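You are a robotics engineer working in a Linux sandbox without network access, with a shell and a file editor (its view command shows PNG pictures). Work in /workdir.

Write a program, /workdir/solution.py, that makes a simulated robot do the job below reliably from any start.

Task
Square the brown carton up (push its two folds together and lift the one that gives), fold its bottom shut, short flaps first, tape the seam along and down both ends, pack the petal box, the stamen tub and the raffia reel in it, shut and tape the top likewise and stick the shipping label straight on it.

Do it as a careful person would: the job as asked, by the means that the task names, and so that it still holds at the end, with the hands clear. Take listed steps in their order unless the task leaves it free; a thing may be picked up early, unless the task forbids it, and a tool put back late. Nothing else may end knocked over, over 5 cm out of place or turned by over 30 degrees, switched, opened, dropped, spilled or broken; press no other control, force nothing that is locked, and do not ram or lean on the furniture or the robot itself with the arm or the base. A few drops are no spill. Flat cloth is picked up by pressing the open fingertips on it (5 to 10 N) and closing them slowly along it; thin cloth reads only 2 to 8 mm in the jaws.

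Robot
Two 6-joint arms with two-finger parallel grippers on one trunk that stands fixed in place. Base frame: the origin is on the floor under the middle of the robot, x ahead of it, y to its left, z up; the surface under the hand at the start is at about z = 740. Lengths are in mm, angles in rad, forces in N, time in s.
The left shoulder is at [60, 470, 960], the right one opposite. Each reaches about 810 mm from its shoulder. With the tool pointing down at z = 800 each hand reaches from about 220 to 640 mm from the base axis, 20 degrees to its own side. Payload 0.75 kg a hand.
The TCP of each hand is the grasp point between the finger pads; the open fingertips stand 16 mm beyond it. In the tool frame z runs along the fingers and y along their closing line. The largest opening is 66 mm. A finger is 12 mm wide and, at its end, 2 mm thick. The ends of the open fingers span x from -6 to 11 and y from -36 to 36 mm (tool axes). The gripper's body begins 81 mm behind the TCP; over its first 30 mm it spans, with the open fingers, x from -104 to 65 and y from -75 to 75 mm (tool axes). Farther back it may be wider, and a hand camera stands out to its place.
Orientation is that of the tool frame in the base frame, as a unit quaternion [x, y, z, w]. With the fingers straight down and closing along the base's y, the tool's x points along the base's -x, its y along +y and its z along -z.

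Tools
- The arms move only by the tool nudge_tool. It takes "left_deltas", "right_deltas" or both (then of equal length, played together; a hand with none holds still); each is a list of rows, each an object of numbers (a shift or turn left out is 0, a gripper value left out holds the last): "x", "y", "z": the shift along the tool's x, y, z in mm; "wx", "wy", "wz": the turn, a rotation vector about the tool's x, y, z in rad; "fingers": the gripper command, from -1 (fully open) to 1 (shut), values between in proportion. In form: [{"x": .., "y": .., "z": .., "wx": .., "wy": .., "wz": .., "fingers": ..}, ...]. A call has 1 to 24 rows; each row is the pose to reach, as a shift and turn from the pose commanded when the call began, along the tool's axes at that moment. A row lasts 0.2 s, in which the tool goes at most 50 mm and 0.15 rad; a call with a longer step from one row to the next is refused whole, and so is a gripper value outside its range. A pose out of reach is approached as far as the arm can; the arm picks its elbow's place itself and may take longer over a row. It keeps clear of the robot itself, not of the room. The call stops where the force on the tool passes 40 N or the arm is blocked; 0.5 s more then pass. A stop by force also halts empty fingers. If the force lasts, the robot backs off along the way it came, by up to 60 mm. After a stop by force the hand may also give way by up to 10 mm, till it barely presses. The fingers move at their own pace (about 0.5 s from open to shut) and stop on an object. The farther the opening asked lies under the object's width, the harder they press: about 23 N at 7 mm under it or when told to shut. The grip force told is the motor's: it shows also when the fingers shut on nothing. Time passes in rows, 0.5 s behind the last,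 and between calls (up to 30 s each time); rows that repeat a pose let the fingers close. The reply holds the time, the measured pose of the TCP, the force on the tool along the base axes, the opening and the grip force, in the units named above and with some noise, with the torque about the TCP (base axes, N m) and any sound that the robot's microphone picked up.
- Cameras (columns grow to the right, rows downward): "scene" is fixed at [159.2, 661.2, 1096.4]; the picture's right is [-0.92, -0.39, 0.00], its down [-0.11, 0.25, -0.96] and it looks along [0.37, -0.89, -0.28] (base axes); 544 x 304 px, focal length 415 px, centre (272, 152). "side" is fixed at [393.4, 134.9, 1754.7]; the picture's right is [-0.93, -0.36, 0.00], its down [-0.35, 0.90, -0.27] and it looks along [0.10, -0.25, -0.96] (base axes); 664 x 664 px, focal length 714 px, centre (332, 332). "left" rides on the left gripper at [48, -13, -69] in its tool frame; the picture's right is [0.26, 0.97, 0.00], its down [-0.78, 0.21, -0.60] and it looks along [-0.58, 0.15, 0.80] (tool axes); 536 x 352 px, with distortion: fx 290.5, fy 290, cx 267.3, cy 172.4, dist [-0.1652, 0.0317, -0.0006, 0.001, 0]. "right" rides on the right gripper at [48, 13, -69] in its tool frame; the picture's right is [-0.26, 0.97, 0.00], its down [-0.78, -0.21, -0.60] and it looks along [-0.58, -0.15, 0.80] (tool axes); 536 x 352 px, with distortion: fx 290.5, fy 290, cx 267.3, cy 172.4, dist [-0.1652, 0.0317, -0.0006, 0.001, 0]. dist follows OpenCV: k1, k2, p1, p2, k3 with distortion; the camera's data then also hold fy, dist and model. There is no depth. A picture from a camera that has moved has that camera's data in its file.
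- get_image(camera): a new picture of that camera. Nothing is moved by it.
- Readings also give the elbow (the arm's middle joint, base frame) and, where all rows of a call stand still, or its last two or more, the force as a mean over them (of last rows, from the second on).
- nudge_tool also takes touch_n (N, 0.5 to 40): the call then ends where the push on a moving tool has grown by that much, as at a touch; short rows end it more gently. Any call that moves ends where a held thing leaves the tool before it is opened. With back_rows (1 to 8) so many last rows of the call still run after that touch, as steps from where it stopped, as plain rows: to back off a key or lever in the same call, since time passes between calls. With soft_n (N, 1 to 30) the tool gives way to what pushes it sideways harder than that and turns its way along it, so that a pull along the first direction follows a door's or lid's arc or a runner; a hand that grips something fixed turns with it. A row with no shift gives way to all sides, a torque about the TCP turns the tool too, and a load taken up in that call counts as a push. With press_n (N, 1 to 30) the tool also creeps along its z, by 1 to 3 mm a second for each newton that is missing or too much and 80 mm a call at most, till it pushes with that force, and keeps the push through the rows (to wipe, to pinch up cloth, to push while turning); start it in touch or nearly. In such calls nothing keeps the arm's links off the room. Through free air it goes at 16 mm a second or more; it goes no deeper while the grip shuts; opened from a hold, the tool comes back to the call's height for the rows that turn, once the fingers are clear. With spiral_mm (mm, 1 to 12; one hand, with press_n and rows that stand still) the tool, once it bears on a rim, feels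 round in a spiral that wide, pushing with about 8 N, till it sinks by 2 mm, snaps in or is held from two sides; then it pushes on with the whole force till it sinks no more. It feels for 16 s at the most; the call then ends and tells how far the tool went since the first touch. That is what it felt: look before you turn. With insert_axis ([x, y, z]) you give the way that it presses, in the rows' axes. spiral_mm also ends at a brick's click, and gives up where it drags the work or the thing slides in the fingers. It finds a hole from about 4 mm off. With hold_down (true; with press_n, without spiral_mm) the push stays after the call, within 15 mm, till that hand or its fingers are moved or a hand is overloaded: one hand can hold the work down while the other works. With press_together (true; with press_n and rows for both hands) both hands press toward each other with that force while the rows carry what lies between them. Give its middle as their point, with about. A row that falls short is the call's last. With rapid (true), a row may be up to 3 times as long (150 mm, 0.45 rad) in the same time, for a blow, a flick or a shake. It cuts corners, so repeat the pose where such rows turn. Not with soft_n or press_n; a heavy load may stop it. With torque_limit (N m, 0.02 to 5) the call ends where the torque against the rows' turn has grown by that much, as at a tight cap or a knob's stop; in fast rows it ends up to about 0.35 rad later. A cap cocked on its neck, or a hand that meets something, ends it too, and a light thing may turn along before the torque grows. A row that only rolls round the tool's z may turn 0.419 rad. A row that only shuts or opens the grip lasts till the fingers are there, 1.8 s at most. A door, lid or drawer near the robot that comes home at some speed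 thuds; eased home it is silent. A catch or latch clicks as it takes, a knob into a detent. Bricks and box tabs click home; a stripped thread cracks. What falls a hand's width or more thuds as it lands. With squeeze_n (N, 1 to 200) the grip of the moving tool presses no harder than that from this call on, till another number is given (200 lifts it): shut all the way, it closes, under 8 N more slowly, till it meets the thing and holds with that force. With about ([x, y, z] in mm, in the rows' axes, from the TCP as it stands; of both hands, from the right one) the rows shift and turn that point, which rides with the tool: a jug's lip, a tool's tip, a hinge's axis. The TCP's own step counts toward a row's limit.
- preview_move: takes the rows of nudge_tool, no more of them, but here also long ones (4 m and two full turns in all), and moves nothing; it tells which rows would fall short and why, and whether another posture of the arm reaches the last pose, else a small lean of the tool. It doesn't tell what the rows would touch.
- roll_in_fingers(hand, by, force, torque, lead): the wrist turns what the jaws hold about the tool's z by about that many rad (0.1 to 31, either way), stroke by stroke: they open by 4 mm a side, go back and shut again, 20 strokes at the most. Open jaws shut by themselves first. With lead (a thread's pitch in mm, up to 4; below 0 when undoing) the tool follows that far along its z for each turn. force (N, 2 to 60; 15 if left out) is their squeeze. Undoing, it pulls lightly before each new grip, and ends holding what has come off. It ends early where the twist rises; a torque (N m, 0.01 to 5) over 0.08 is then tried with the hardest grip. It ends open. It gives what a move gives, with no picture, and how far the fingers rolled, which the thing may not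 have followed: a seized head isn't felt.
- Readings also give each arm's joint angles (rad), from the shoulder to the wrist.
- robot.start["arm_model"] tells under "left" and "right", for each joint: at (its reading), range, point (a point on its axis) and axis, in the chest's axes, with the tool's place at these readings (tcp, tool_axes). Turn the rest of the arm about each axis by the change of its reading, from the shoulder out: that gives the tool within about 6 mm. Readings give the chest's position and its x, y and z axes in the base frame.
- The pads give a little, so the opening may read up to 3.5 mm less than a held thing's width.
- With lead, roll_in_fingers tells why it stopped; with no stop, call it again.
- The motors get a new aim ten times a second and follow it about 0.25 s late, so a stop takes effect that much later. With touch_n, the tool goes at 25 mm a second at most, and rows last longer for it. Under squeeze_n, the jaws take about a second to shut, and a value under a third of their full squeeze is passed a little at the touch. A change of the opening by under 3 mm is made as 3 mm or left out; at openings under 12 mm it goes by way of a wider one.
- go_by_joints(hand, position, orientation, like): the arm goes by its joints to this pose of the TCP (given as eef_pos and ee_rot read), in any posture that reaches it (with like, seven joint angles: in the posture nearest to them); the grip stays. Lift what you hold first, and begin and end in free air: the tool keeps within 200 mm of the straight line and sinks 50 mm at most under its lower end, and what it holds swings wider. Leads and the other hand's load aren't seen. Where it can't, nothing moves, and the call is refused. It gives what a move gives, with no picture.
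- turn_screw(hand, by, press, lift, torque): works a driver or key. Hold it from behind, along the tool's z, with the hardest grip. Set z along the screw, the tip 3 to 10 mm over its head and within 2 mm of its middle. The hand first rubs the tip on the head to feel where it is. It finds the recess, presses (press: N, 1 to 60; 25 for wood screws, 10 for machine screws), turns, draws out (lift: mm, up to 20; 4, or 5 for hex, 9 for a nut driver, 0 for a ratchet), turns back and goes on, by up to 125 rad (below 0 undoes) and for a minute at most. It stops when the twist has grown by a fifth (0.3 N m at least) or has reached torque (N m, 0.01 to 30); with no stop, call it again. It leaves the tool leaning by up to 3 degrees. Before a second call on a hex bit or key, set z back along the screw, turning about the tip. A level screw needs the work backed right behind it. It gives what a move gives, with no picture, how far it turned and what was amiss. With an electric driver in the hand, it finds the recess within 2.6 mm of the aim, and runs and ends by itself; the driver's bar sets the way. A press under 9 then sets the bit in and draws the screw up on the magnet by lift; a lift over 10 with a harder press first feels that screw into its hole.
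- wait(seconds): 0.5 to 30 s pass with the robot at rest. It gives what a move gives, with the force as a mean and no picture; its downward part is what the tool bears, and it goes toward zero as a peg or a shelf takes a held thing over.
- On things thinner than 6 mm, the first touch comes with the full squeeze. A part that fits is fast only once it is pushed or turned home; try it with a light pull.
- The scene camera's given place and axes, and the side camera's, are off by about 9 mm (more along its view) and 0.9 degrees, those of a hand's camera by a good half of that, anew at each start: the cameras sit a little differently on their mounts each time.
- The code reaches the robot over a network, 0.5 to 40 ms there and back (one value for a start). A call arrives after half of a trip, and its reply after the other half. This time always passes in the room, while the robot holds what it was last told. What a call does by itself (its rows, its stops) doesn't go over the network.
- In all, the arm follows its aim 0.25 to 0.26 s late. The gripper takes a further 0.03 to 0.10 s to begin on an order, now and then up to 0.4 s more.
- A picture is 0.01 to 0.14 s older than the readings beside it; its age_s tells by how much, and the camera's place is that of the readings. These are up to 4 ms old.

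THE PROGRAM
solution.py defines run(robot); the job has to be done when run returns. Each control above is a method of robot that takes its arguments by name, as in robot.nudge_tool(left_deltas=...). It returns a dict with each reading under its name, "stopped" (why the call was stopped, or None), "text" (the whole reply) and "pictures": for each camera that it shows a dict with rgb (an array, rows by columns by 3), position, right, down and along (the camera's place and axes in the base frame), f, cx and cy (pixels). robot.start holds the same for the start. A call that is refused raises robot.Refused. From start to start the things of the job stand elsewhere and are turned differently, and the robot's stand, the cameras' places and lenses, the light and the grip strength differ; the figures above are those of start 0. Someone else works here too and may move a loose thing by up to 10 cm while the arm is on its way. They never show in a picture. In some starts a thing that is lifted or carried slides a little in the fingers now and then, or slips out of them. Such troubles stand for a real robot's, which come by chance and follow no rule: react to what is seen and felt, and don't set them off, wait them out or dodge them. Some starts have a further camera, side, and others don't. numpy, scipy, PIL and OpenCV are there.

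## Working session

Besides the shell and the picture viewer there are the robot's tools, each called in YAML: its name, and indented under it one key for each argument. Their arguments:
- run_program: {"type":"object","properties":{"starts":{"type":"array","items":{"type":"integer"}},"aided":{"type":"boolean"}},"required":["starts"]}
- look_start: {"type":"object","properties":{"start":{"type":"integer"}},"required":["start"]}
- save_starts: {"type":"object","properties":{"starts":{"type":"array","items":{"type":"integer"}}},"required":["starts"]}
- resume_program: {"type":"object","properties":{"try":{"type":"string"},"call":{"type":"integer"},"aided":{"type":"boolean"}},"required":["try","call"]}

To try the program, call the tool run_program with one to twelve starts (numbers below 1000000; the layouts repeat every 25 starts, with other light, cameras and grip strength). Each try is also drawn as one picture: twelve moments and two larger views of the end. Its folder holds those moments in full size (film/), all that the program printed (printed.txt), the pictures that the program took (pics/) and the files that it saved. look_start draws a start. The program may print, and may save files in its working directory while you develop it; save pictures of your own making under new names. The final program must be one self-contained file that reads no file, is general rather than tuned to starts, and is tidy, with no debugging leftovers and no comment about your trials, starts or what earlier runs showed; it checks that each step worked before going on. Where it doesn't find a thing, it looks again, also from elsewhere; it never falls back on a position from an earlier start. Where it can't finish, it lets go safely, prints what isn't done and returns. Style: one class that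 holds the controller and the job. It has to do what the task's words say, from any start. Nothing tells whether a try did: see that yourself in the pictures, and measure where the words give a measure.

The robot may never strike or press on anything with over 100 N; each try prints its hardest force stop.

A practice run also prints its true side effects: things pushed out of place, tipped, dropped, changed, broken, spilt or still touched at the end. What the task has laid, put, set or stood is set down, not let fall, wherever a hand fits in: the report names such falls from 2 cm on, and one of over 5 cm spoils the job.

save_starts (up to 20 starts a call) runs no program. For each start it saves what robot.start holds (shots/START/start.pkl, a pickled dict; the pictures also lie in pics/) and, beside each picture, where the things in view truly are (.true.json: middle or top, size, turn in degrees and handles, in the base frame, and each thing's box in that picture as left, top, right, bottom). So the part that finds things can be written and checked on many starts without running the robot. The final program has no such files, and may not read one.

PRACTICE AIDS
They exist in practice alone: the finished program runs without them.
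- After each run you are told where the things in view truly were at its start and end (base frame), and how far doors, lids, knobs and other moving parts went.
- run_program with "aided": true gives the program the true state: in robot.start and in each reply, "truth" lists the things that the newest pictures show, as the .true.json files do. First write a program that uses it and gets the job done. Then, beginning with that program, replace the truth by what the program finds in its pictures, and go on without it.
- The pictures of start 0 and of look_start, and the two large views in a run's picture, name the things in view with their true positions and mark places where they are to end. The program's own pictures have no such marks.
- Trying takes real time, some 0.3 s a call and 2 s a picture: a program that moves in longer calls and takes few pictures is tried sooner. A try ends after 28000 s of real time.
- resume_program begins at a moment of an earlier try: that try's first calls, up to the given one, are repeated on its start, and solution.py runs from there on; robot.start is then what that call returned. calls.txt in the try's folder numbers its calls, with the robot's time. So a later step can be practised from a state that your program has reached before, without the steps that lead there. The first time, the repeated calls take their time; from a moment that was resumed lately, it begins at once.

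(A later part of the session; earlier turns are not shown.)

```bash
cd /workdir && for s in 210 212 215 217 205 209 204; do echo "=== $s"; grep -n -E "MISHAP|TEXT|^==" runs/123_start$s/out.txt | grep -v -E "rip|snap" | cut -c1-230; done
```

```text
=== 210
3:== 0 calibrate [55] t=54 w  B ? 0 ? -0 T ? ? ? ? (485,-115,742 -90 0) | reel 475,115,765 -90 | tub 475,215,769 -90 | box 375,160,760 -90 | label 599,155,815 -90 | gun 510,-520,769 0
14:== 1 survey [79] t=77 w 2 B 0 0 0 ? T 0 ? 0 ? (485,-115,742 -90 0) | reel 475,115,765 -90 | tub 475,215,769 -90 | box 375,160,760 -90 | label 599,155,815 -90 | gun 510,-520,769 0
29:== 2 clear_goods [131] t=130 w 2 B ? 0 0 ? T ? ? ? ? (485,-115,742 -90 0) | reel 423,272,765 -90 | tub 475,215,769 -90 | box 375,160,760 -90 | label 599,155,815 -90 | gun 510,-520,769 0
41:== 3 square [186] t=181 w 70 B 0 0 0 -0 T ? 0 0 -0 (489,-109,742 -89 0) | reel 423,272,765 -90 | tub 475,215,769 -90 | box 375,160,760 -90 | label 599,155,815 -90
47:== 4 stand_up [206] t=205 w 74 B 0 -1 0 -0 T ? 0 0 -0 (342,-85,877 -116 90) | reel 423,272,765 -90 | tub 475,215,769 -90 | box 375,160,760 -90 | label 599,155,815 -90
61:== 5 stiffen [241] t=238 w 91 B 0 2 57 -0 T ? -1 0 -0 (309,-130,877 -115 90) | reel 423,272,765 -90 | tub 475,215,769 -90 | box 375,160,760 -90 | label 599,155,815 -90
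69:  TEXT 269 ['stopped in row 3 (left hand): the arm was blocked (arm near the other arm); the commanded pose is now the measured one']
71:MISHAP an arm was stopped on its way ['fold_shut', 'crease', 'press_short_flap', 'move', 'move', 'check_stop']
88:  TEXT 344 ['stopped in row 3 (left hand): the held thing left the tool; the commanded pose is now the measured one']
89:== 6 fold_shut [344] t=353 w 91 B 68 1 88 91 T 0 0 0 -0 (453,-64,876 156 90) | reel 423,272,765 -90 | tub 475,215,769 -90 | box 375,160,760 -90 | label 599,155,815 -90
=== 212
3:== 0 calibrate [55] t=55 w  B ? ? ? ? T ? ? ? ? (476,-81,742 -79 0) | reel 455,192,765 -85 | tub 442,265,769 -89 | box 322,149,760 53 | label 553,159,815 -100 | gun 471,-511,769 4
14:== 1 survey [79] t=79 w 2 B 0 ? 0 ? T 0 ? 0 ? (476,-81,742 -79 0) | reel 455,192,765 -85 | tub 442,265,769 -89 | box 322,149,760 53 | label 553,159,815 -100 | gun 471,-511,769 4
23:== 2 clear_goods [111] t=111 w 2 B 0 ? 0 ? T ? ? ? ? (476,-81,742 -79 0) | reel 374,253,765 -25 | tub 442,265,769 -89 | box 322,149,760 53 | label 553,159,815 -100 | gun 471,-511,769 4
26:  TEXT 129 ['stopped in row 2 (left hand): the force on the tool passed its limit at 40 N (the readings are from after the stop); the commanded pose is now the mea']
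28:MISHAP an arm was stopped on its way ['square', 'open_out', 'break_open', 'move', 'move', 'check_stop']
47:== 3 square [231] t=234 w 69 B 0 0 0 -0 T ? 0 1 ? (471,-48,742 -79 0) | reel 374,253,765 -25 | tub 442,265,769 -89 | box 322,149,760 53 | label 552,172,815 -103
53:== 4 stand_up [253] t=260 w 74 B 0 -2 0 -0 T ? 0 1 0 (343,-93,877 -115 90) | reel 374,253,765 -25 | tub 442,265,769 -89 | box 322,149,760 53 | label 552,172,815 -103
67:== 5 stiffen [288] t=292 w 91 B 0 3 58 -0 T ? -1 1 0 (311,-137,876 -115 90) | reel 374,253,765 -25 | tub 442,265,769 -89 | box 322,149,760 53 | label 552,172,815 -103
98:== 6 fold_shut [401] t=414 w 89 B 90 90 90 90 T 0 0 ? 0 (447,-59,876 159 90) | reel 374,253,765 -25 | tub 442,265,769 -89 | box 322,149,760 53 | label 552,172,815 -103
164:== 7 tape [591] t=644 w 89 B 90 90 90 90 T -1 ? ? 0 (391,-220,876 -18 90) | reel 374,253,765 -25 | tub 442,265,769 -89 | box 322,149,760 53 | label 552,172,815 -103 | gun 470,-515,769 3
172:== 8 turn_over [639] t=709 w 89 B 90 90 90 90 T -0 0 1 0 (406,-282,792 -175 90) | reel 374,253,765 -25 | tub 442,265,769 -89 | box 322,149,760 53 | label 552,172,815 -103 | gun 470,-515,769 3
239:== 9 pack [920] t=996 w 89 B 90 90 90 90 T -0 0 1 0 (406,-282,792 -175 90) | reel 468,-155,773 73 | tub 468,-222,776 -146 | box 378,-195,767 -174 | label 552,172,815 -103
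273:== 10 fold_shut [1043] t=1127 w 89 B 90 90 90 ? T 90 90 90 90 (376,-216,792 158 90) | reel 489,-130,773 46 | tub 459,-190,776 -173 | box 390,-125,767 159 | label 552,172,815 -103
339:== 11 tape [1241] t=1363 w 89 B 90 90 ? ? T 90 90 90 90 (446,-56,792 -19 90) | reel 336,-145,773 -133 | tub 364,-84,776 9 | box 436,-149,767 -19 | label 552,172,815 -103 | gun 465,-516,769 4
345:== 12 label [1311] t=1454 w 89 B 90 ? 90 ? T 90 90 90 90 (448,-51,792 -19 90) | reel 338,-141,773 -133 | tub 366,-79,776 9 | box 439,-144,767 -18 | label 418,-85,845 -109 | gun 465,-516,769 4
=== 215
3:== 0 calibrate [55] t=55 w 2 B ? 0 ? -0 T ? ? ? ? (500,-205,742 -105 0) | reel 485,92,765 -95 | tub 462,167,769 -88 | box 368,118,760 111 | label 630,144,815 -109 | gun 489,-591,769 22
14:== 1 survey [79] t=80 w 2 B 0 0 0 -0 T ? ? 0 ? (500,-205,742 -105 0) | reel 485,92,765 -95 | tub 462,167,769 -88 | box 368,118,760 111 | label 630,144,815 -109 | gun 489,-591,769 22
19:  TEXT 96 ['stopped in row 4 (left hand): the held thing left the tool; the commanded pose is now the measured one']
21:MISHAP an arm was stopped on its way ['clear_goods', 'shift', 'move', 'move', 'check_stop']
38:== 2 clear_goods [167] t=167 w 2 B ? 0 0 -0 T ? ? ? ? (500,-205,742 -105 0) | reel 526,212,765 -19 | tub 462,167,769 -88 | box 368,118,760 111 | label 630,144,815 -109 | gun 489,-591,769 22
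51:== 3 square [235] t=235 w 66 B 0 0 0 -0 T ? 0 0 0 (451,-133,742 -105 0) | reel 526,212,765 -19 | tub 462,167,769 -88 | box 368,118,760 111 | label 630,144,815 -109
60:== 4 stand_up [265] t=269 w 74 B 0 -1 0 -0 T 1 -0 0 0 (340,-90,877 -115 90) | reel 526,212,765 -19 | tub 462,167,769 -88 | box 368,118,760 111 | label 630,144,815 -109
74:== 5 stiffen [301] t=302 w 91 B 0 3 61 -0 T ? -1 0 0 (307,-135,876 -114 90) | reel 526,212,765 -19 | tub 462,167,769 -88 | box 368,118,760 111 | label 630,144,815 -109
81:  TEXT 327 ['stopped in row 3 (left hand): the arm was blocked (arm near the other arm); the commanded pose is now the measured one']
83:MISHAP an arm was stopped on its way ['fold_shut', 'crease', 'press_short_flap', 'move', 'move', 'check_stop']
90:  TEXT 359 ['left hand out of reach, approached as far as the arm can: row 3 (row 3: the arm would meet the other arm; short by 4.0 mm and 0.0 rad)']
92:MISHAP an arm was stopped on its way ['fold_shut', 'crease', 'press_short_flap', 'move', 'move', 'check_stop']
107:  TEXT 430 ['stopped in row 1 (left hand): the held thing left the tool; the commanded pose is now the measured one']
113:== 6 fold_shut [443] t=462 w 90 B 71 0 89 88 T 1 ? 0 0 (409,-48,883 153 90) | reel 526,212,765 -19 | tub 462,167,769 -88 | box 368,118,760 111 | label 630,144,815 -109
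=== 217
3:== 0 calibrate [55] t=55 w  B ? 0 ? ? T ? ? ? ? (507,-146,742 -96 0) | reel 468,142,765 -73 | tub 475,244,769 -120 | box 370,206,760 87 | label 573,155,815 -77 | gun 538,-578,769 1
14:== 1 survey [79] t=78 w 2 B 0 0 0 ? T 0 ? 0 ? (507,-146,742 -96 0) | reel 468,142,765 -73 | tub 475,244,769 -120 | box 370,206,760 87 | label 573,155,815 -77 | gun 538,-578,769 1
15:== 2 clear_goods [81] t=79 w 2 B ? 0 ? ? T ? ? ? ? (507,-146,742 -96 0) | reel 468,142,765 -73 | tub 475,244,769 -120 | box 370,206,760 87 | label 573,155,815 -77 | gun 538,-578,769 1
28:== 3 square [149] t=146 w 69 B 0 0 0 -0 T ? 0 0 -0 (468,-133,742 -93 0) | reel 467,162,765 -75 | tub 475,244,769 -120 | box 370,206,760 87 | label 573,155,815 -77
31:  TEXT 158 ['stopped in row 4 (right hand): the held thing left the tool; the commanded pose is now the measured one']
35:== 4 stand_up [171] t=172 w 75 B 0 0 0 -0 T ? -0 0 -0 (346,-90,884 -115 91) | reel 467,162,765 -75 | tub 475,244,769 -120 | box 370,206,760 87 | label 573,155,815 -77
50:== 5 stiffen [211] t=207 w 90 B 0 4 62 -0 T ? -1 0 -0 (317,-129,879 -114 89) | reel 467,162,765 -75 | tub 475,244,769 -120 | box 370,206,760 87 | label 573,155,815 -77
58:  TEXT 240 ['left hand out of reach, approached as far as the arm can: row 2 (row 2: the arm would meet the other arm; short by 5.0 mm and 0.0 rad)']
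60:MISHAP an arm was stopped on its way ['fold_shut', 'crease', 'press_short_flap', 'move', 'move', 'check_stop']
89:== 6 fold_shut [356] t=367 w 90 B 90 90 90 90 T 1 1 ? -0 (454,-50,876 155 90) | reel 467,162,765 -75 | tub 475,244,769 -120 | box 370,206,760 87 | label 573,155,815 -77
184:== 7 tape [617] t=663 w 90 B 90 90 90 90 T 1 ? ? -0 (391,-209,876 -20 90) | reel 467,162,765 -75 | tub 475,244,769 -120 | box 370,206,760 87 | label 573,155,815 -77 | gun 531,-582,769 1
192:== 8 turn_over [666] t=727 w 90 B 90 90 90 90 T 1 0 0 -0 (412,-281,792 -175 90) | reel 467,162,765 -75 | tub 475,244,769 -120 | box 370,206,760 87 | label 573,155,815 -77
259:== 9 pack [935] t=999 w 90 B 90 90 90 90 T 1 0 0 -0 (412,-281,792 -175 90) | reel 473,-162,773 -54 | tub 478,-224,776 -141 | box 376,-197,767 -174 tilt 3 | label 573,155,815 -77
293:== 10 fold_shut [1052] t=1123 w 90 B 90 90 90 ? T 90 90 90 90 (382,-211,792 157 90) | reel 492,-134,773 -83 | tub 466,-191,776 -169 | box 390,-119,767 158 tilt 3 | label 573,155,815 -77
358:== 11 tape [1244] t=1353 w 90 B 90 90 ? ? T 90 90 90 90 (450,-53,792 -20 90) | reel 343,-133,773 100 | tub 366,-75,776 13 | box 445,-144,767 -20 tilt 3 | label 573,155,815 -77 | gun 537,-583,769 1
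364:== 12 label [1314] t=1443 w 90 B 90 90 90 ? T 90 90 90 90 (451,-48,792 -19 90) | reel 345,-129,773 100 | tub 368,-70,776 14 | box 447,-140,767 -20 tilt 3 | label 418,-87,845 -109 | gun 537,-583,769 1
=== 205
3:== 0 calibrate [55] t=56 w 2 B 0 0 0 ? T ? ? ? ? (434,-282,742 -63 0) | reel 495,5,765 -96 | tub 506,104,769 -87 | box 373,84,760 -75 | label 590,54,815 -89 | gun 516,-620,769 -14
14:== 1 survey [79] t=80 w 2 B 0 0 0 ? T 0 ? 0 ? (434,-282,742 -63 0) | reel 495,5,765 -96 | tub 506,104,769 -87 | box 373,84,760 -75 | label 590,54,815 -89 | gun 516,-620,769 -14
51:== 2 clear_goods [194] t=206 w 2 B 0 0 0 ? T ? ? ? ? (434,-282,742 -63 0) | reel 461,171,765 -146 | tub 506,104,769 -87 | box 379,91,760 0 | label 590,54,815 -89 | gun 516,-620,769 -14
64:== 3 square [262] t=276 w 69 B 0 0 0 -0 T 0 0 0 -0 (440,-199,742 -63 0) | reel 461,171,765 -146 | tub 506,104,769 -87 | box 379,91,760 0 | label 590,54,815 -89
70:== 4 stand_up [280] t=300 w 73 B 0 -3 0 -0 T 0 0 -0 1 (349,-88,876 -116 88) | reel 461,171,765 -146 | tub 506,104,769 -87 | box 379,91,760 0 | label 590,54,815 -89
84:== 5 stiffen [315] t=332 w 85 B -2 7 39 -0 T ? 0 -0 1 (323,-116,876 -115 90) | reel 461,171,765 -146 | tub 506,104,769 -87 | box 379,91,760 0 | label 590,54,815 -89
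100:  TEXT 372 ['stopped in row 2 (right hand): the force on the tool passed its limit at 41 N (the readings are from after the stop); the commanded pose is now the me']
102:MISHAP an arm was stopped on its way ['fold_shut', 'hold_far_flap', 'press_short_flap', 'move', 'move', 'check_stop']
129:== 6 fold_shut [483] t=523 w 92 B 90 90 90 90 T 1 2 ? 1 (422,-60,876 156 90) | reel 461,171,765 -146 | tub 506,104,769 -87 | box 379,91,760 0 | label 590,54,815 -89
184:== 7 tape [680] t=763 w 92 B 90 90 90 90 T -1 ? ? 1 (395,-61,876 150 90) | reel 461,171,765 -146 | tub 506,104,769 -87 | box 379,91,760 0 | label 590,54,815 -89 | gun 517,-627,769 -13
=== 209
3:== 0 calibrate [55] t=56 w  B ? ? ? ? T ? ? ? ? (433,-36,742 -104 0) | reel 442,235,765 -84 | tub 453,343,769 -90 | box 319,286,760 -106 | label 560,308,815 -118 | gun 550,-487,769 9
14:== 1 survey [79] t=79 w 2 B 0 ? 0 ? T 0 ? 0 ? (433,-36,742 -104 0) | reel 442,235,765 -84 | tub 453,343,769 -90 | box 319,286,760 -106 | label 560,308,815 -118 | gun 550,-487,769 9
15:== 2 clear_goods [81] t=80 w  B ? ? ? ? T ? ? ? ? (433,-36,742 -104 0) | reel 442,235,765 -84 | tub 453,343,769 -90 | box 319,286,760 -106 | label 560,308,815 -118 | gun 550,-487,769 9
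27:== 3 square [136] t=132 w 64 B 1 0 0 -0 T ? 0 0 -0 (440,-28,742 -104 0) | reel 442,235,765 -84 | tub 453,343,769 -90 | box 319,286,760 -106 | label 560,308,815 -118
33:== 4 stand_up [152] t=154 w 65 B 0 -1 0 -0 T 2 1 ? 1 (363,-76,876 -116 90) | reel 442,235,765 -84 | tub 453,343,769 -90 | box 319,286,760 -106 | label 560,308,815 -118
47:== 5 stiffen [188] t=188 w 88 B 0 3 49 -0 T ? -1 -1 1 (316,-128,876 -115 90) | reel 442,235,765 -84 | tub 453,343,769 -90 | box 319,286,760 -106 | label 560,308,815 -118
55:  TEXT 215 ['left hand out of reach, approached as far as the arm can: row 2 (row 2: the arm would meet the other arm; short by 4.0 mm and 0.0 rad)']
57:MISHAP an arm was stopped on its way ['fold_shut', 'crease', 'press_short_flap', 'move', 'move', 'check_stop']
86:== 6 fold_shut [326] t=346 w 89 B 90 90 90 90 T 2 -0 ? 1 (437,-60,876 157 90) | reel 442,235,765 -84 | tub 453,343,769 -90 | box 319,286,760 -106 | label 560,308,815 -118
152:== 7 tape [520] t=583 w 89 B 90 90 90 90 T -1 ? ? 1 (383,-222,876 -20 90) | reel 442,235,765 -84 | tub 453,343,769 -90 | box 319,286,760 -106 | label 560,308,815 -118 | gun 551,-489,769 9
160:== 8 turn_over [573] t=651 w 89 B 90 90 90 90 T 0 0 0 1 (398,-256,792 -180 90) | reel 442,235,765 -84 | tub 453,343,769 -90 | box 319,286,760 -106 | label 560,308,815 -118
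226:MISHAP the goods are out of reach ['pack_next', 'plan_packing']
231:MISHAP the goods are out of reach ['pack_next', 'plan_packing']
236:== 9 pack [866] t=960 w 89 B 90 90 ? 90 T 0 0 0 1 (398,-256,792 -180 90) | reel 472,-136,773 -57 | tub 463,-205,776 -127 | box 369,-41,760 12 | label 560,308,815 -118
=== 204
3:== 0 calibrate [55] t=55 w 2 B ? 0 ? ? T ? ? ? ? (481,-191,742 -87 0) | reel 428,103,765 -81 | tub 429,209,769 -80 | box 329,209,760 -116 | label 535,132,815 -56 | gun 470,-572,769 -23
14:== 1 survey [79] t=78 w 2 B 0 0 0 ? T 0 ? 0 ? (481,-191,742 -87 0) | reel 428,103,765 -81 | tub 429,209,769 -80 | box 329,209,760 -116 | label 535,132,815 -56 | gun 470,-572,769 -23
23:== 2 clear_goods [110] t=108 w 2 B 0 0 0 ? T ? ? ? ? (481,-191,742 -87 0) | reel 333,93,765 -132 | tub 429,209,769 -80 | box 329,209,760 -116 | label 535,132,815 -56 | gun 470,-572,769 -23
36:== 3 square [177] t=175 w 69 B 0 0 0 -0 T ? 0 0 -0 (421,-152,742 -86 0) | reel 333,93,765 -132 | tub 429,209,769 -80 | box 329,209,760 -116 | label 535,132,815 -56
42:== 4 stand_up [199] t=200 w 73 B 0 -2 0 -0 T ? 0 0 -0 (351,-90,877 -115 89) | reel 333,93,765 -132 | tub 429,209,769 -80 | box 329,209,760 -116 | label 535,132,815 -56
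56:== 5 stiffen [234] t=232 w 91 B 0 2 53 -0 T ? -1 0 -0 (320,-134,876 -115 90) | reel 333,93,765 -132 | tub 429,209,769 -80 | box 329,209,760 -116 | label 535,132,815 -56
87:== 6 fold_shut [344] t=350 w 90 B 90 90 90 90 T 1 1 ? -0 (451,-52,876 160 90) | reel 333,93,765 -132 | tub 429,209,769 -80 | box 329,209,760 -116 | label 535,132,815 -56
168:== 7 tape [580] t=630 w 90 B 90 90 90 90 T 1 ? ? -0 (395,-217,876 -20 90) | reel 333,93,765 -132 | tub 429,209,769 -80 | box 329,209,760 -116 | label 535,132,815 -56 | gun 467,-572,769 -23
176:== 8 turn_over [629] t=695 w 90 B 90 90 90 90 T 1 -0 0 -0 (422,-282,792 -177 90) | reel 333,93,765 -132 | tub 429,209,769 -80 | box 329,209,760 -116 | label 535,132,815 -56
231:== 9 pack [859] t=928 w 90 B 90 90 90 90 T 1 -0 0 -0 (422,-282,792 -177 90) | reel 481,-157,773 -144 | tub 489,-220,776 -111 | box 390,-196,767 4 tilt 3 | label 535,132,815 -56
265:== 10 fold_shut [974] t=1052 w 90 B 90 90 90 ? T 90 90 90 90 (382,-211,792 158 90) | reel 489,-124,773 -169 | tub 470,-184,776 -136 | box 391,-120,767 -22 tilt 3 | label 535,132,815 -56
331:== 11 tape [1161] t=1276 w 90 B 90 90 ? ? T 90 90 90 90 (456,-54,792 -21 90) | reel 351,-143,773 12 | tub 369,-83,776 44 | box 448,-147,767 159 tilt 3 | label 535,132,815 -56 | gun 468,-570,769 -22
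335:  TEXT 1177 ['stopped in row 11 (left hand): the arm was blocked (hand on something outside); the commanded pose is now the measured one']
337:MISHAP an arm was stopped on its way ['label', 'move', 'move', 'check_stop']
349:MISHAP the label is not to be found ['label', 'find']
361:== 12 label [1300] t=1410 w 90 B 90 ? 90 ? T 90 90 90 90 (456,-54,792 -21 90) | reel 351,-143,773 12 | tub 369,-83,776 44 | box 448,-147,767 159 tilt 3 | label 486,43,1045 34 tilt 86 | gun 468,-570,769 -22
```

```bash
cd /workdir && sed -n 262,284p dev/job/b_core.py; cat dev/job/c_goods.py dev/job/h_pack.py dev/job/i_label.py
```

```text
    def both(self, way, **options):
        self.move(**{hand: [poses[hand] for poses in way] for hand in HANDS}, **options)

    def set_grip(self, hand, grip, squeeze=FIRM):
        if grip != self.grip[hand]:
            self.move(**{hand: [(None, None, grip)] * 3}, squeeze_n=squeeze)

    def settle(self, within, **goals):
        """Moves through free air and makes up for what the soft joints fall short by."""
        self.move(**goals, step=10)
        for _ in range(4):
            self.anchor(*goals)
            if all(np.linalg.norm(self.aim[hand][0] - goal[0]) < within for hand, goal in goals.items()):
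                return
            self.move(**goals, step=10)

    def back_off(self, hand, distance, grip=None, rise=0.0):
        """Lets go and draws the hand back along its fingers, then up."""
        self.push[hand] = np.zeros(3)
        p, R = self.aim[hand]
        p = p - distance * R[:, 2]
        self.move(**{hand: [(None, None, grip)] * (0 if grip is None else 3) + [(p, R), self.within_reach(hand, p + rise * UP, R)]}, step=20)

    # ------------------------------------------------------------ finding and moving the loose things

    def sight(self, name, views, radius):
        """Measures a thing in the views, within a radius of where it was last seen; tells whether it is there."""
        colour, solids, (length, _, _, height) = THINGS[name]
        last, label = self.things[name], self.things['label']

        def where(x, y):
            return (np.hypot(x - last[0], y - last[1]) < radius) & ((np.hypot(x - label[0], y - label[1]) > 50) | (name not in GOODS))

        yaws = range(-180, 180, 10) if name == 'tape gun' else range(-90, 90, 10) if length else [0]
        at, score = self.spot(views, colour, solids, height, yaws, where)
        log('  spot', name, at, round(score, 2))
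        guesses = [at, np.r_[at[:2], last[2]]]
        at = self.measure(views, colour, lambda at: placed(solids, *at), guesses, (6, 6, 5)) if score > 0.4 else None
        if at is not None:
            self.things[name] = at
        return at is not None

    def look_at(self, hand, x, y, side=0.0, height=320.0):
        target = vec(x, y, TABLE + 30)
        return self.look_from(hand, target + rz(heading(SHOULDER[hand] - target) + side) @ vec(110, 0, height), target)

    def scan(self, hand):
        """Views of the table on a hand's side of the carton."""
        x, y = self.middle
        return [self.look_at(hand, x + ahead, y + aside, 0, 400) for ahead, aside in SCANS[hand]]

    def find(self, hand, name):
        """Looks for a thing where it was last seen, then all over that side of the table."""
        for sides in ((-40, 40), (0, 80), (-80, 20)):
            solids = THINGS[name][1]
            x, y, _ = placed((solids.min((0, 1)) + solids.max((0, 1))) / 2, *self.things[name])
            if self.sight(name, [self.look_at(hand, x, y, side) for side in sides], 130):
                return
            self.sight(name, self.scan(hand), 500)
        raise RuntimeError(f'the {name} is not to be found')

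    def fixtures(self):
        """Prisms round the tape gun and the label feeder."""
        return np.array([(*placed([x, y, 0], *self.things[name])[:2], self.things[name][2] + yaw, *size, TABLE + height)
                         for name in self.things for x, y, yaw, *size, height in FIXTURES.get(name, ())])

    def carton_prisms(self):
        """A prism round the carton, unless it is flat."""
        if self.lying is None:
            return [(*self.box[:3], END + 4, SIDE + 4, 0, self.rim + FLAP * cos(self.box[4:].min()))]
        middle, _ = lying_pose(*self.lying)
        return [(*middle[:2], self.lying[2], HINGE[0] + FLAP, END + SIDE * cos(self.lying[3]), 0, 2 * middle[2] - TABLE)] * int(self.lying[3] > 20)

    def prisms(self, without=None):
        """What stands about, and last the table: rows of place, turn, half length, half width, rounding and top."""
        goods = [(*at, *THINGS[name][2][:3], TABLE + THINGS[name][2][3]) for name, at in self.things.items() if name in self.loose and name != without]
        return np.array([*goods, *self.carton_prisms(), *self.fixtures(), *PLATFORM, (0, 0, 0, 999, 999, 0, TABLE - 10)])

    @staticmethod
    def room(balls, prisms):
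        """The least distance between balls (place and radius) and upright prisms."""
        x, y, yaw, length, width, rounding, top = prisms.T
        dx, dy = balls[:, :1] - x, balls[:, 1:2] - y
        beyond = np.abs([dx * cos(yaw) + dy * sin(yaw), dy * cos(yaw) - dx * sin(yaw)]) - np.array([length, width])[:, None]
        return (np.hypot(np.maximum(np.hypot(*np.maximum(beyond, 0)) - rounding, 0), np.maximum(balls[:, 2:3] - top, 0)) - balls[:, 3:]).min()

    def arm_balls(self, hand, p, R, opening=66):
        """Balls that fill the hand and the near half of the forearm."""
        q, balls = self.solve(hand, p, R, USUAL), HAND_BALLS.copy()
        balls[:, 1] -= np.sign(balls[:, 1]) * (balls[:, 2] > -70) * (66 - opening) / 2
        balls[:, :3] = p + balls[:, :3] @ R.T
        if q is None:
            return balls
        elbow, wrist = chain(hand, q)[2][2:4]
        return np.r_[balls, [(*(wrist + share * (elbow - wrist)), 33) for share in (0.12, 0.25, 0.38, 0.5)]]

    def grip_way(self, hand, name, at, azimuth, tilt):
        """From high up, by a place where the camera sees a thing between the fingers, to the grip on it."""
        p, R = vec(*at[:2], TABLE + GRIP_HEIGHT[name]), tool(azimuth, tilt)
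        before = p - 95 * R[:, 2]
        return [(vec(*(before + 35 * unit(SHOULDER[hand] - before))[:2], CLEAR_HEIGHT), R), (before, R), (p, R)]

    def best_grip(self, hand, name, at, tilts):
        """How good (up to 1) the best grip on a thing at a place is for reach and room, and its azimuth and tilt."""
        prisms, best = self.prisms(name), (-np.inf, None, None)
        azimuths = at[2] + np.array([0, 180]) if THINGS[name][2][0] else heading(vec(*at[:2], 0) - SHOULDER[hand]) + np.arange(-120, 121, 20)
        for azimuth, tilt in itertools.product(sorted(azimuths, key=lambda a: abs(wrap(a - 40 * MIRROR[hand]))), tilts):
            way = self.grip_way(hand, name, at, azimuth, tilt)
            places = [a[0] + share * (b[0] - a[0]) for a, b in zip(way, way[1:]) for share in (0.35, 0.7, 1)]
            worth = min(self.ease(hand, way, USUAL) / 0.3, 1)
            if worth > best[0]:
                worth = min(worth, self.room(np.concatenate([self.arm_balls(hand, p, way[0][1]) for p in places]), prisms) / 20)
            if worth > best[0]:
                best = worth, azimuth, tilt
            if best[0] >= 1:
                break
        return best

    def pick(self, hand, name, tilts):
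        """Takes a thing after a last look at it and lifts it a little; returns the grip's azimuth and tilt, or None."""
        worth, azimuth, tilt = self.best_grip(hand, name, self.things[name], tilts)
        log(' pick', hand, name, self.things[name], round(worth, 2), azimuth, tilt)
        if worth < 0:
            return None
        planned = self.things[name]
        way = self.grip_way(hand, name, planned, azimuth, tilt)
        self.set_grip(hand, OPEN)
        self.travel(hand, *way[0])
        self.move(**{hand: way[1]})
        self.settle(2, **{hand: way[1]})
        if self.sight(name, [self.view(hand)], 40) and np.linalg.norm((self.things[name] - planned)[:2]) < 15:
            azimuth += wrap(self.things[name][2] - azimuth, 180) * (THINGS[name][2][0] > 0)
            p, R = self.grip_way(hand, name, self.things[name], azimuth, tilt)[2]
            self.settle(1.5, **{hand: (p - 60 * R[:, 2], R)})
            self.move(**{hand: (p, R)}, step=12)
            self.set_grip(hand, SHUT, GENTLE)
            self.move(**{hand: (p + 25 * UP, R)}, step=10)
            self.probe()
            if self.holds(hand):
                return azimuth, tilt
        self.set_grip(hand, OPEN)
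        self.move(**{hand: way[1::-1]})
        return None

    def set_down(self, hand, p, R):
        """Lowers what a hand holds to where it should rest and on till it does, and lets go."""
        self.settle(2, **{hand: (p + 14 * UP, R)})
        self.lower(hand, 28)
        self.set_grip(hand, OPEN)

    @staticmethod
    def body(name, at):
        """Balls that cover the ground under one of the goods."""
        length, width, rounding, _ = THINGS[name][2]
        return np.c_[placed([[share * (length - width), 0, 20] for share in (-1, 0, 1)], *at), np.full(3, 1.3 * width + rounding)]

    def free_places(self, name, near):
        """Places on the table, nearest first, where a thing would stand well clear of the rest."""
        (x, y), length = self.middle, THINGS[name][2][0]
        places = itertools.product(np.arange(self.edge + 40, x + 60, 20), np.arange(-30, y + 520, 20), range(-90, 90, 30) if length else [0])
        for at in sorted(places, key=lambda at: np.hypot(*np.subtract(at[:2], near))):
            body = self.body(name, at)
            if (body[:, 0] - body[:, 3]).min() > self.edge + 10 and self.room(body, self.prisms(name)[:-1]) > 20:
                yield vec(*at)

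    def plan_shift(self, name, near, worth):
        """How good the left hand's best way is to move a thing to a free place, the place, and the hand's tilt.

        `worth(place)` tells how well, up to 1, a place will do.
        """
        grips = [(min(self.best_grip('left', name, self.things[name], [tilt])[0], 0.8), tilt) for tilt in LEFT_TILTS]
        best = (0.0, None, None)
        for at in self.free_places(name, near):
            most = worth(at)
            for good, tilt in grips:
                if min(good, most) > best[0]:
                    good = min(good, most, self.best_grip('left', name, at, [tilt])[0])
                    best = (good, at, tilt) if good > best[0] else best
            if best[0] >= max(grips)[0]:
                break
        return best

    def shift(self, name, at, tilt):
        """The left hand moves a thing to a place."""
        if self.pick('left', name, [tilt]) is None:
            return
        way = self.grip_way('left', name, at, self.best_grip('left', name, at, [tilt])[1], tilt)
        (start, axes), (p, R) = self.aim['left'], way[2]
        self.move(left=(start + 70 * UP - 20 * axes[:, 2], axes), step=25)
        self.travel('left', p + 95 * UP - 20 * R[:, 2], R)
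        self.move(left=(p + 25 * UP, R), step=25)
        if not self.holds('left'):
            raise RuntimeError(f'the {name} slipped out of the fingers')
        self.set_down('left', p, R)
        self.things[name] = at
        self.probe()
        self.move(left=way[1::-1])

    def survey(self):
        """Finds the things on either side of the carton and settles where it will be worked on."""
        x, y = self.middle = self.lying[:2]
        self.work = vec(max(self.edge + 100, 410), -135)
        self.things = {'label': vec(x + 110, y + 290, 0), 'tape gun': vec(x + 110, y - 400, 0),
                       **{name: vec(x - 30, y + 300, 0) for name in GOODS}}
        for hand, names in (('right', ['tape gun']), ('left', ['label', *GOODS])):
            views = self.scan(hand)
            for name in names:
                if not self.sight(name, views, 330):
                    self.find(hand, name)
            self.park(hand)
        self.flip_place = vec(self.work[0], np.clip(self.things['tape gun'][1] + 300, -200, -140))

    def leeway(self, name, at, lying):
        """How far one of the goods at a place is from the ground that the carton and the hands need."""
        x, y, yaw, _ = lying
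        ground = np.array([(*placed([0, -WIDTH / 2, 0], x, y, yaw)[:2], yaw, HINGE[0] + FLAP, (LENGTH + WIDTH) / 2, 25, 999),
                           (*self.work, 0, 0, 0, 170, 999), (*self.standing_place(), 0, 0, 0, 165, 999),
                           (*self.flip_place + (-30, 150), 0, 45, 55, 0, 999)])
        prism = np.array([(*at, *THINGS[name][2][:3], TABLE + THINGS[name][2][3])])
        hand = np.concatenate([self.arm_balls('left', *self.folds(lying, 0, 2, 12, rise)['left'][:2], 0) for rise in (0, 30)])
        return min(self.room(self.body(name, at), ground), self.room(hand, prism) - 8)

    def clear_goods(self):
        """Moves aside those of the goods that are in the way."""
        lying = np.r_[self.squaring_place(), self.lying[2:]]
        for _ in range(6):
            plans = [(*self.plan_shift(name, self.things[name][:2], lambda at: self.leeway(name, at, lying) / 15), name)
                     for name in GOODS if self.leeway(name, self.things[name], lying) < 0]
            good, at, tilt, name = max(plans, key=lambda plan: plan[0], default=(0, None, None, None))
            if good <= 0:
                break
            self.shift(name, at, tilt)
            self.find('left', name)
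        self.park('left')

    def find_goods(self):
        self.park('right')
        for name in self.loose:
            self.find('left', name)

    # ------------------------------------------------------------ packing

    def slot_way(self, name, tilt):
        """The right hand's way down to a thing's place in the carton, with the gripper's body midway between the flaps."""
        along, across, azimuth, _ = SLOTS[name]
        p, R, _ = self.on_box(vec(along, across, TABLE + 2 * CARD + GRIP_HEIGHT[name] - self.rim), tool(azimuth, tilt))
        return [(p + rise * UP, R) for rise in (CLEAR_HEIGHT - p[2], 190, 25, 0)]

    def stow(self, name):
        """The right hand sets a thing into the carton."""
        grip = self.pick('right', name, SLOTS[name][3])
        if grip is None:
            return
        high, before, _ = self.grip_way('right', name, self.things[name], *grip)
        self.move(right=[(before[0] + 25 * UP, before[1]), high], step=25)
        way = self.slot_way(name, grip[1])
        if self.holds('right'):
            self.travel('right', *way[0])
            self.settle(1.5, right=way[1])
        if not self.holds('right'):
            raise RuntimeError(f'the {name} slipped out of the fingers')
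        self.move(right=way[2], step=15)
        self.probe()
        self.loose.remove(name)
        self.set_down('right', *way[3])
        self.probe()
        self.move(right=way[2::-1], step=20)
        self.anchor('right')

    def plan_packing(self):
        """The next of the goods, and the left hand's plan to bring it if the right one can't get at any."""
        def worth(name, at):
            return self.best_grip('right', name, at, SLOTS[name][3])[0]

        direct = max((worth(name, self.things[name]), name) for name in self.loose)
        if direct[0] > 0.55:
            return direct[1], None
        near = self.box[:2] + (0, 190)
        good, name, *plan = max((plan[0], name, *plan[1:]) for name in self.loose
                                for plan in [self.plan_shift(name, near, lambda at: worth(name, at) if at[1] < 170 else 0)])
        if max(good, direct[0]) <= 0:
            raise RuntimeError('the goods are out of reach')
        return (name, plan) if good > direct[0] + 0.15 or direct[0] <= 0 else (direct[1], None)

    def pack_next(self):
        self.find_goods()
        name, plan = self.plan_packing()
        if plan:
            self.shift(name, *plan)
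        else:
            self.park('left')
            self.find_box('right')
            self.stow(name)

    def pack(self):
        for _ in range(14):
            self.persist(self.pack_next)
            if not self.loose:
                return
        raise RuntimeError('the goods could not be packed')

    # ------------------------------------------------------------ labelling

    @staticmethod
    def label_grip(end, yaw, pitch, slant, roll):
        """The left hand's pose with the label's free end, at a place, between fingers that point down by `pitch`."""
        R = tool(yaw + slant, 90 - pitch, roll)
        return by_tip(end + 21 * rz(yaw)[:, 0], R)

    def label_ways(self, *grip):
        """The left hand's ways to the label and out of the feeder with it, and down onto the carton."""
        x, y, yaw = self.things['label']

        def at_feeder(back, rise):
            return self.label_grip(vec(x, y, TABLE + 74 + rise) - (57 + back) * rz(yaw)[:, 0], yaw, 15, *grip)

        def on_carton(back, rise):
            return self.label_grip(self.on_box(LABEL_PLACE + (-57 - back, 0, rise), DOWN)[0], self.box[2], 22, *grip)

        return ([at_feeder(*station) for station in ((45, 150), (45, 0), (0, 0), (25, 6), (45, 22), (55, 150))],
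                [on_carton(*station) for station in ((-20, 115), (-20, 72), (-20, 56), (-12, 42), (-5, 28), (-1, 15), (0, 6), (26, 9), (45, 30), (60, 120))])

    def best_label_grip(self):
        """The fingers' slant and roll on the label that leave the arm most reach and room."""
        def worth(grip):
            take, lay = self.label_ways(*grip)
            room = self.room(np.concatenate([self.arm_balls('left', *pose) for pose in take[1:5]])[4:], np.array([*self.carton_prisms(), *PLATFORM]))
            return min(self.ease('left', take + lay, USUAL) / 0.25, room / 20, 1) - abs(grip[0]) / 200

        return max(itertools.product((0, -15, 15, -30), (90, -90)), key=worth)

    def dab(self, x, y):
        """The right hand's shut fingertips press on a spot of the label and stay there."""
        def at(rise):
            return self.on_box(*by_tip(LABEL_PLACE + (x, y, rise), tool(120, 20)), SHUT)

        self.push['right'] = np.zeros(3)
        p, R = self.aim['right']
        if p[2] > self.rim + 80:
            self.travel('right', *at(110)[:2])
        else:
            self.move(right=(p + 22 * UP, R))
        self.settle(3, right=at(18))
        self.bear('right', -8 * UP)
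        self.move(right=at(1), step=6)

    def label(self):
        """The left hand lays the label on a long flap, along the seam, and the right one presses it down."""
        self.park('right')
        self.find('left', 'label')
        grip = self.best_label_grip()
        log(' label grip', grip)
        take, lay = self.label_ways(*grip)
        self.travel('left', *take[0])
        self.move(left=(*take[1], jaws(34)))
        self.settle(1.5, left=take[1])
        self.move(left=take[2], step=10)
        self.set_grip('left', SHUT)
        self.move(left=take[3:], step=12)
        self.move(left=lay[0], step=25)
        self.settle(1, left=lay[1])
        self.move(left=lay[2:7], step=6)
        self.dab(30, 0)
        self.set_grip('left', jaws(8))
        self.move(left=lay[7:9], step=6)
        self.move(left=lay[9])
        self.anchor('left')
        self.park('left')
        for x, y in ((0, 0), (-38, 0), (-42, 24), (0, 24), (42, 24), (42, -24), (0, -24), (-42, -24)):
            self.dab(x, y)
        self.back_off('right', 0, None, 130)
        self.park('right')
        self.check_label()

    def check_label(self):
        """Makes sure that the label lies on the carton's top, in line with its edges."""
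        middle, solids = self.on_box(LABEL_PLACE, DOWN)[0], THINGS['label'][1] - 75 * UP
        views = [self.look_from('left', middle + place, middle) for place in (vec(-90, 90, 240), vec(-20, 170, 220))]
        self.park('left')
        at = self.measure(views, 'white', lambda at: middle[2] * UP + vec(*at[:2], 0) + solids @ rz(at[2]).T,
                          np.r_[middle[:2], self.box[2]], (15, 15, 8))
        log(' label', None if at is None else at - np.r_[middle[:2], self.box[2]])
        if at is None or abs(at[2] - self.box[2]) > 8:
            raise RuntimeError('the label does not lie straight on the carton')
```

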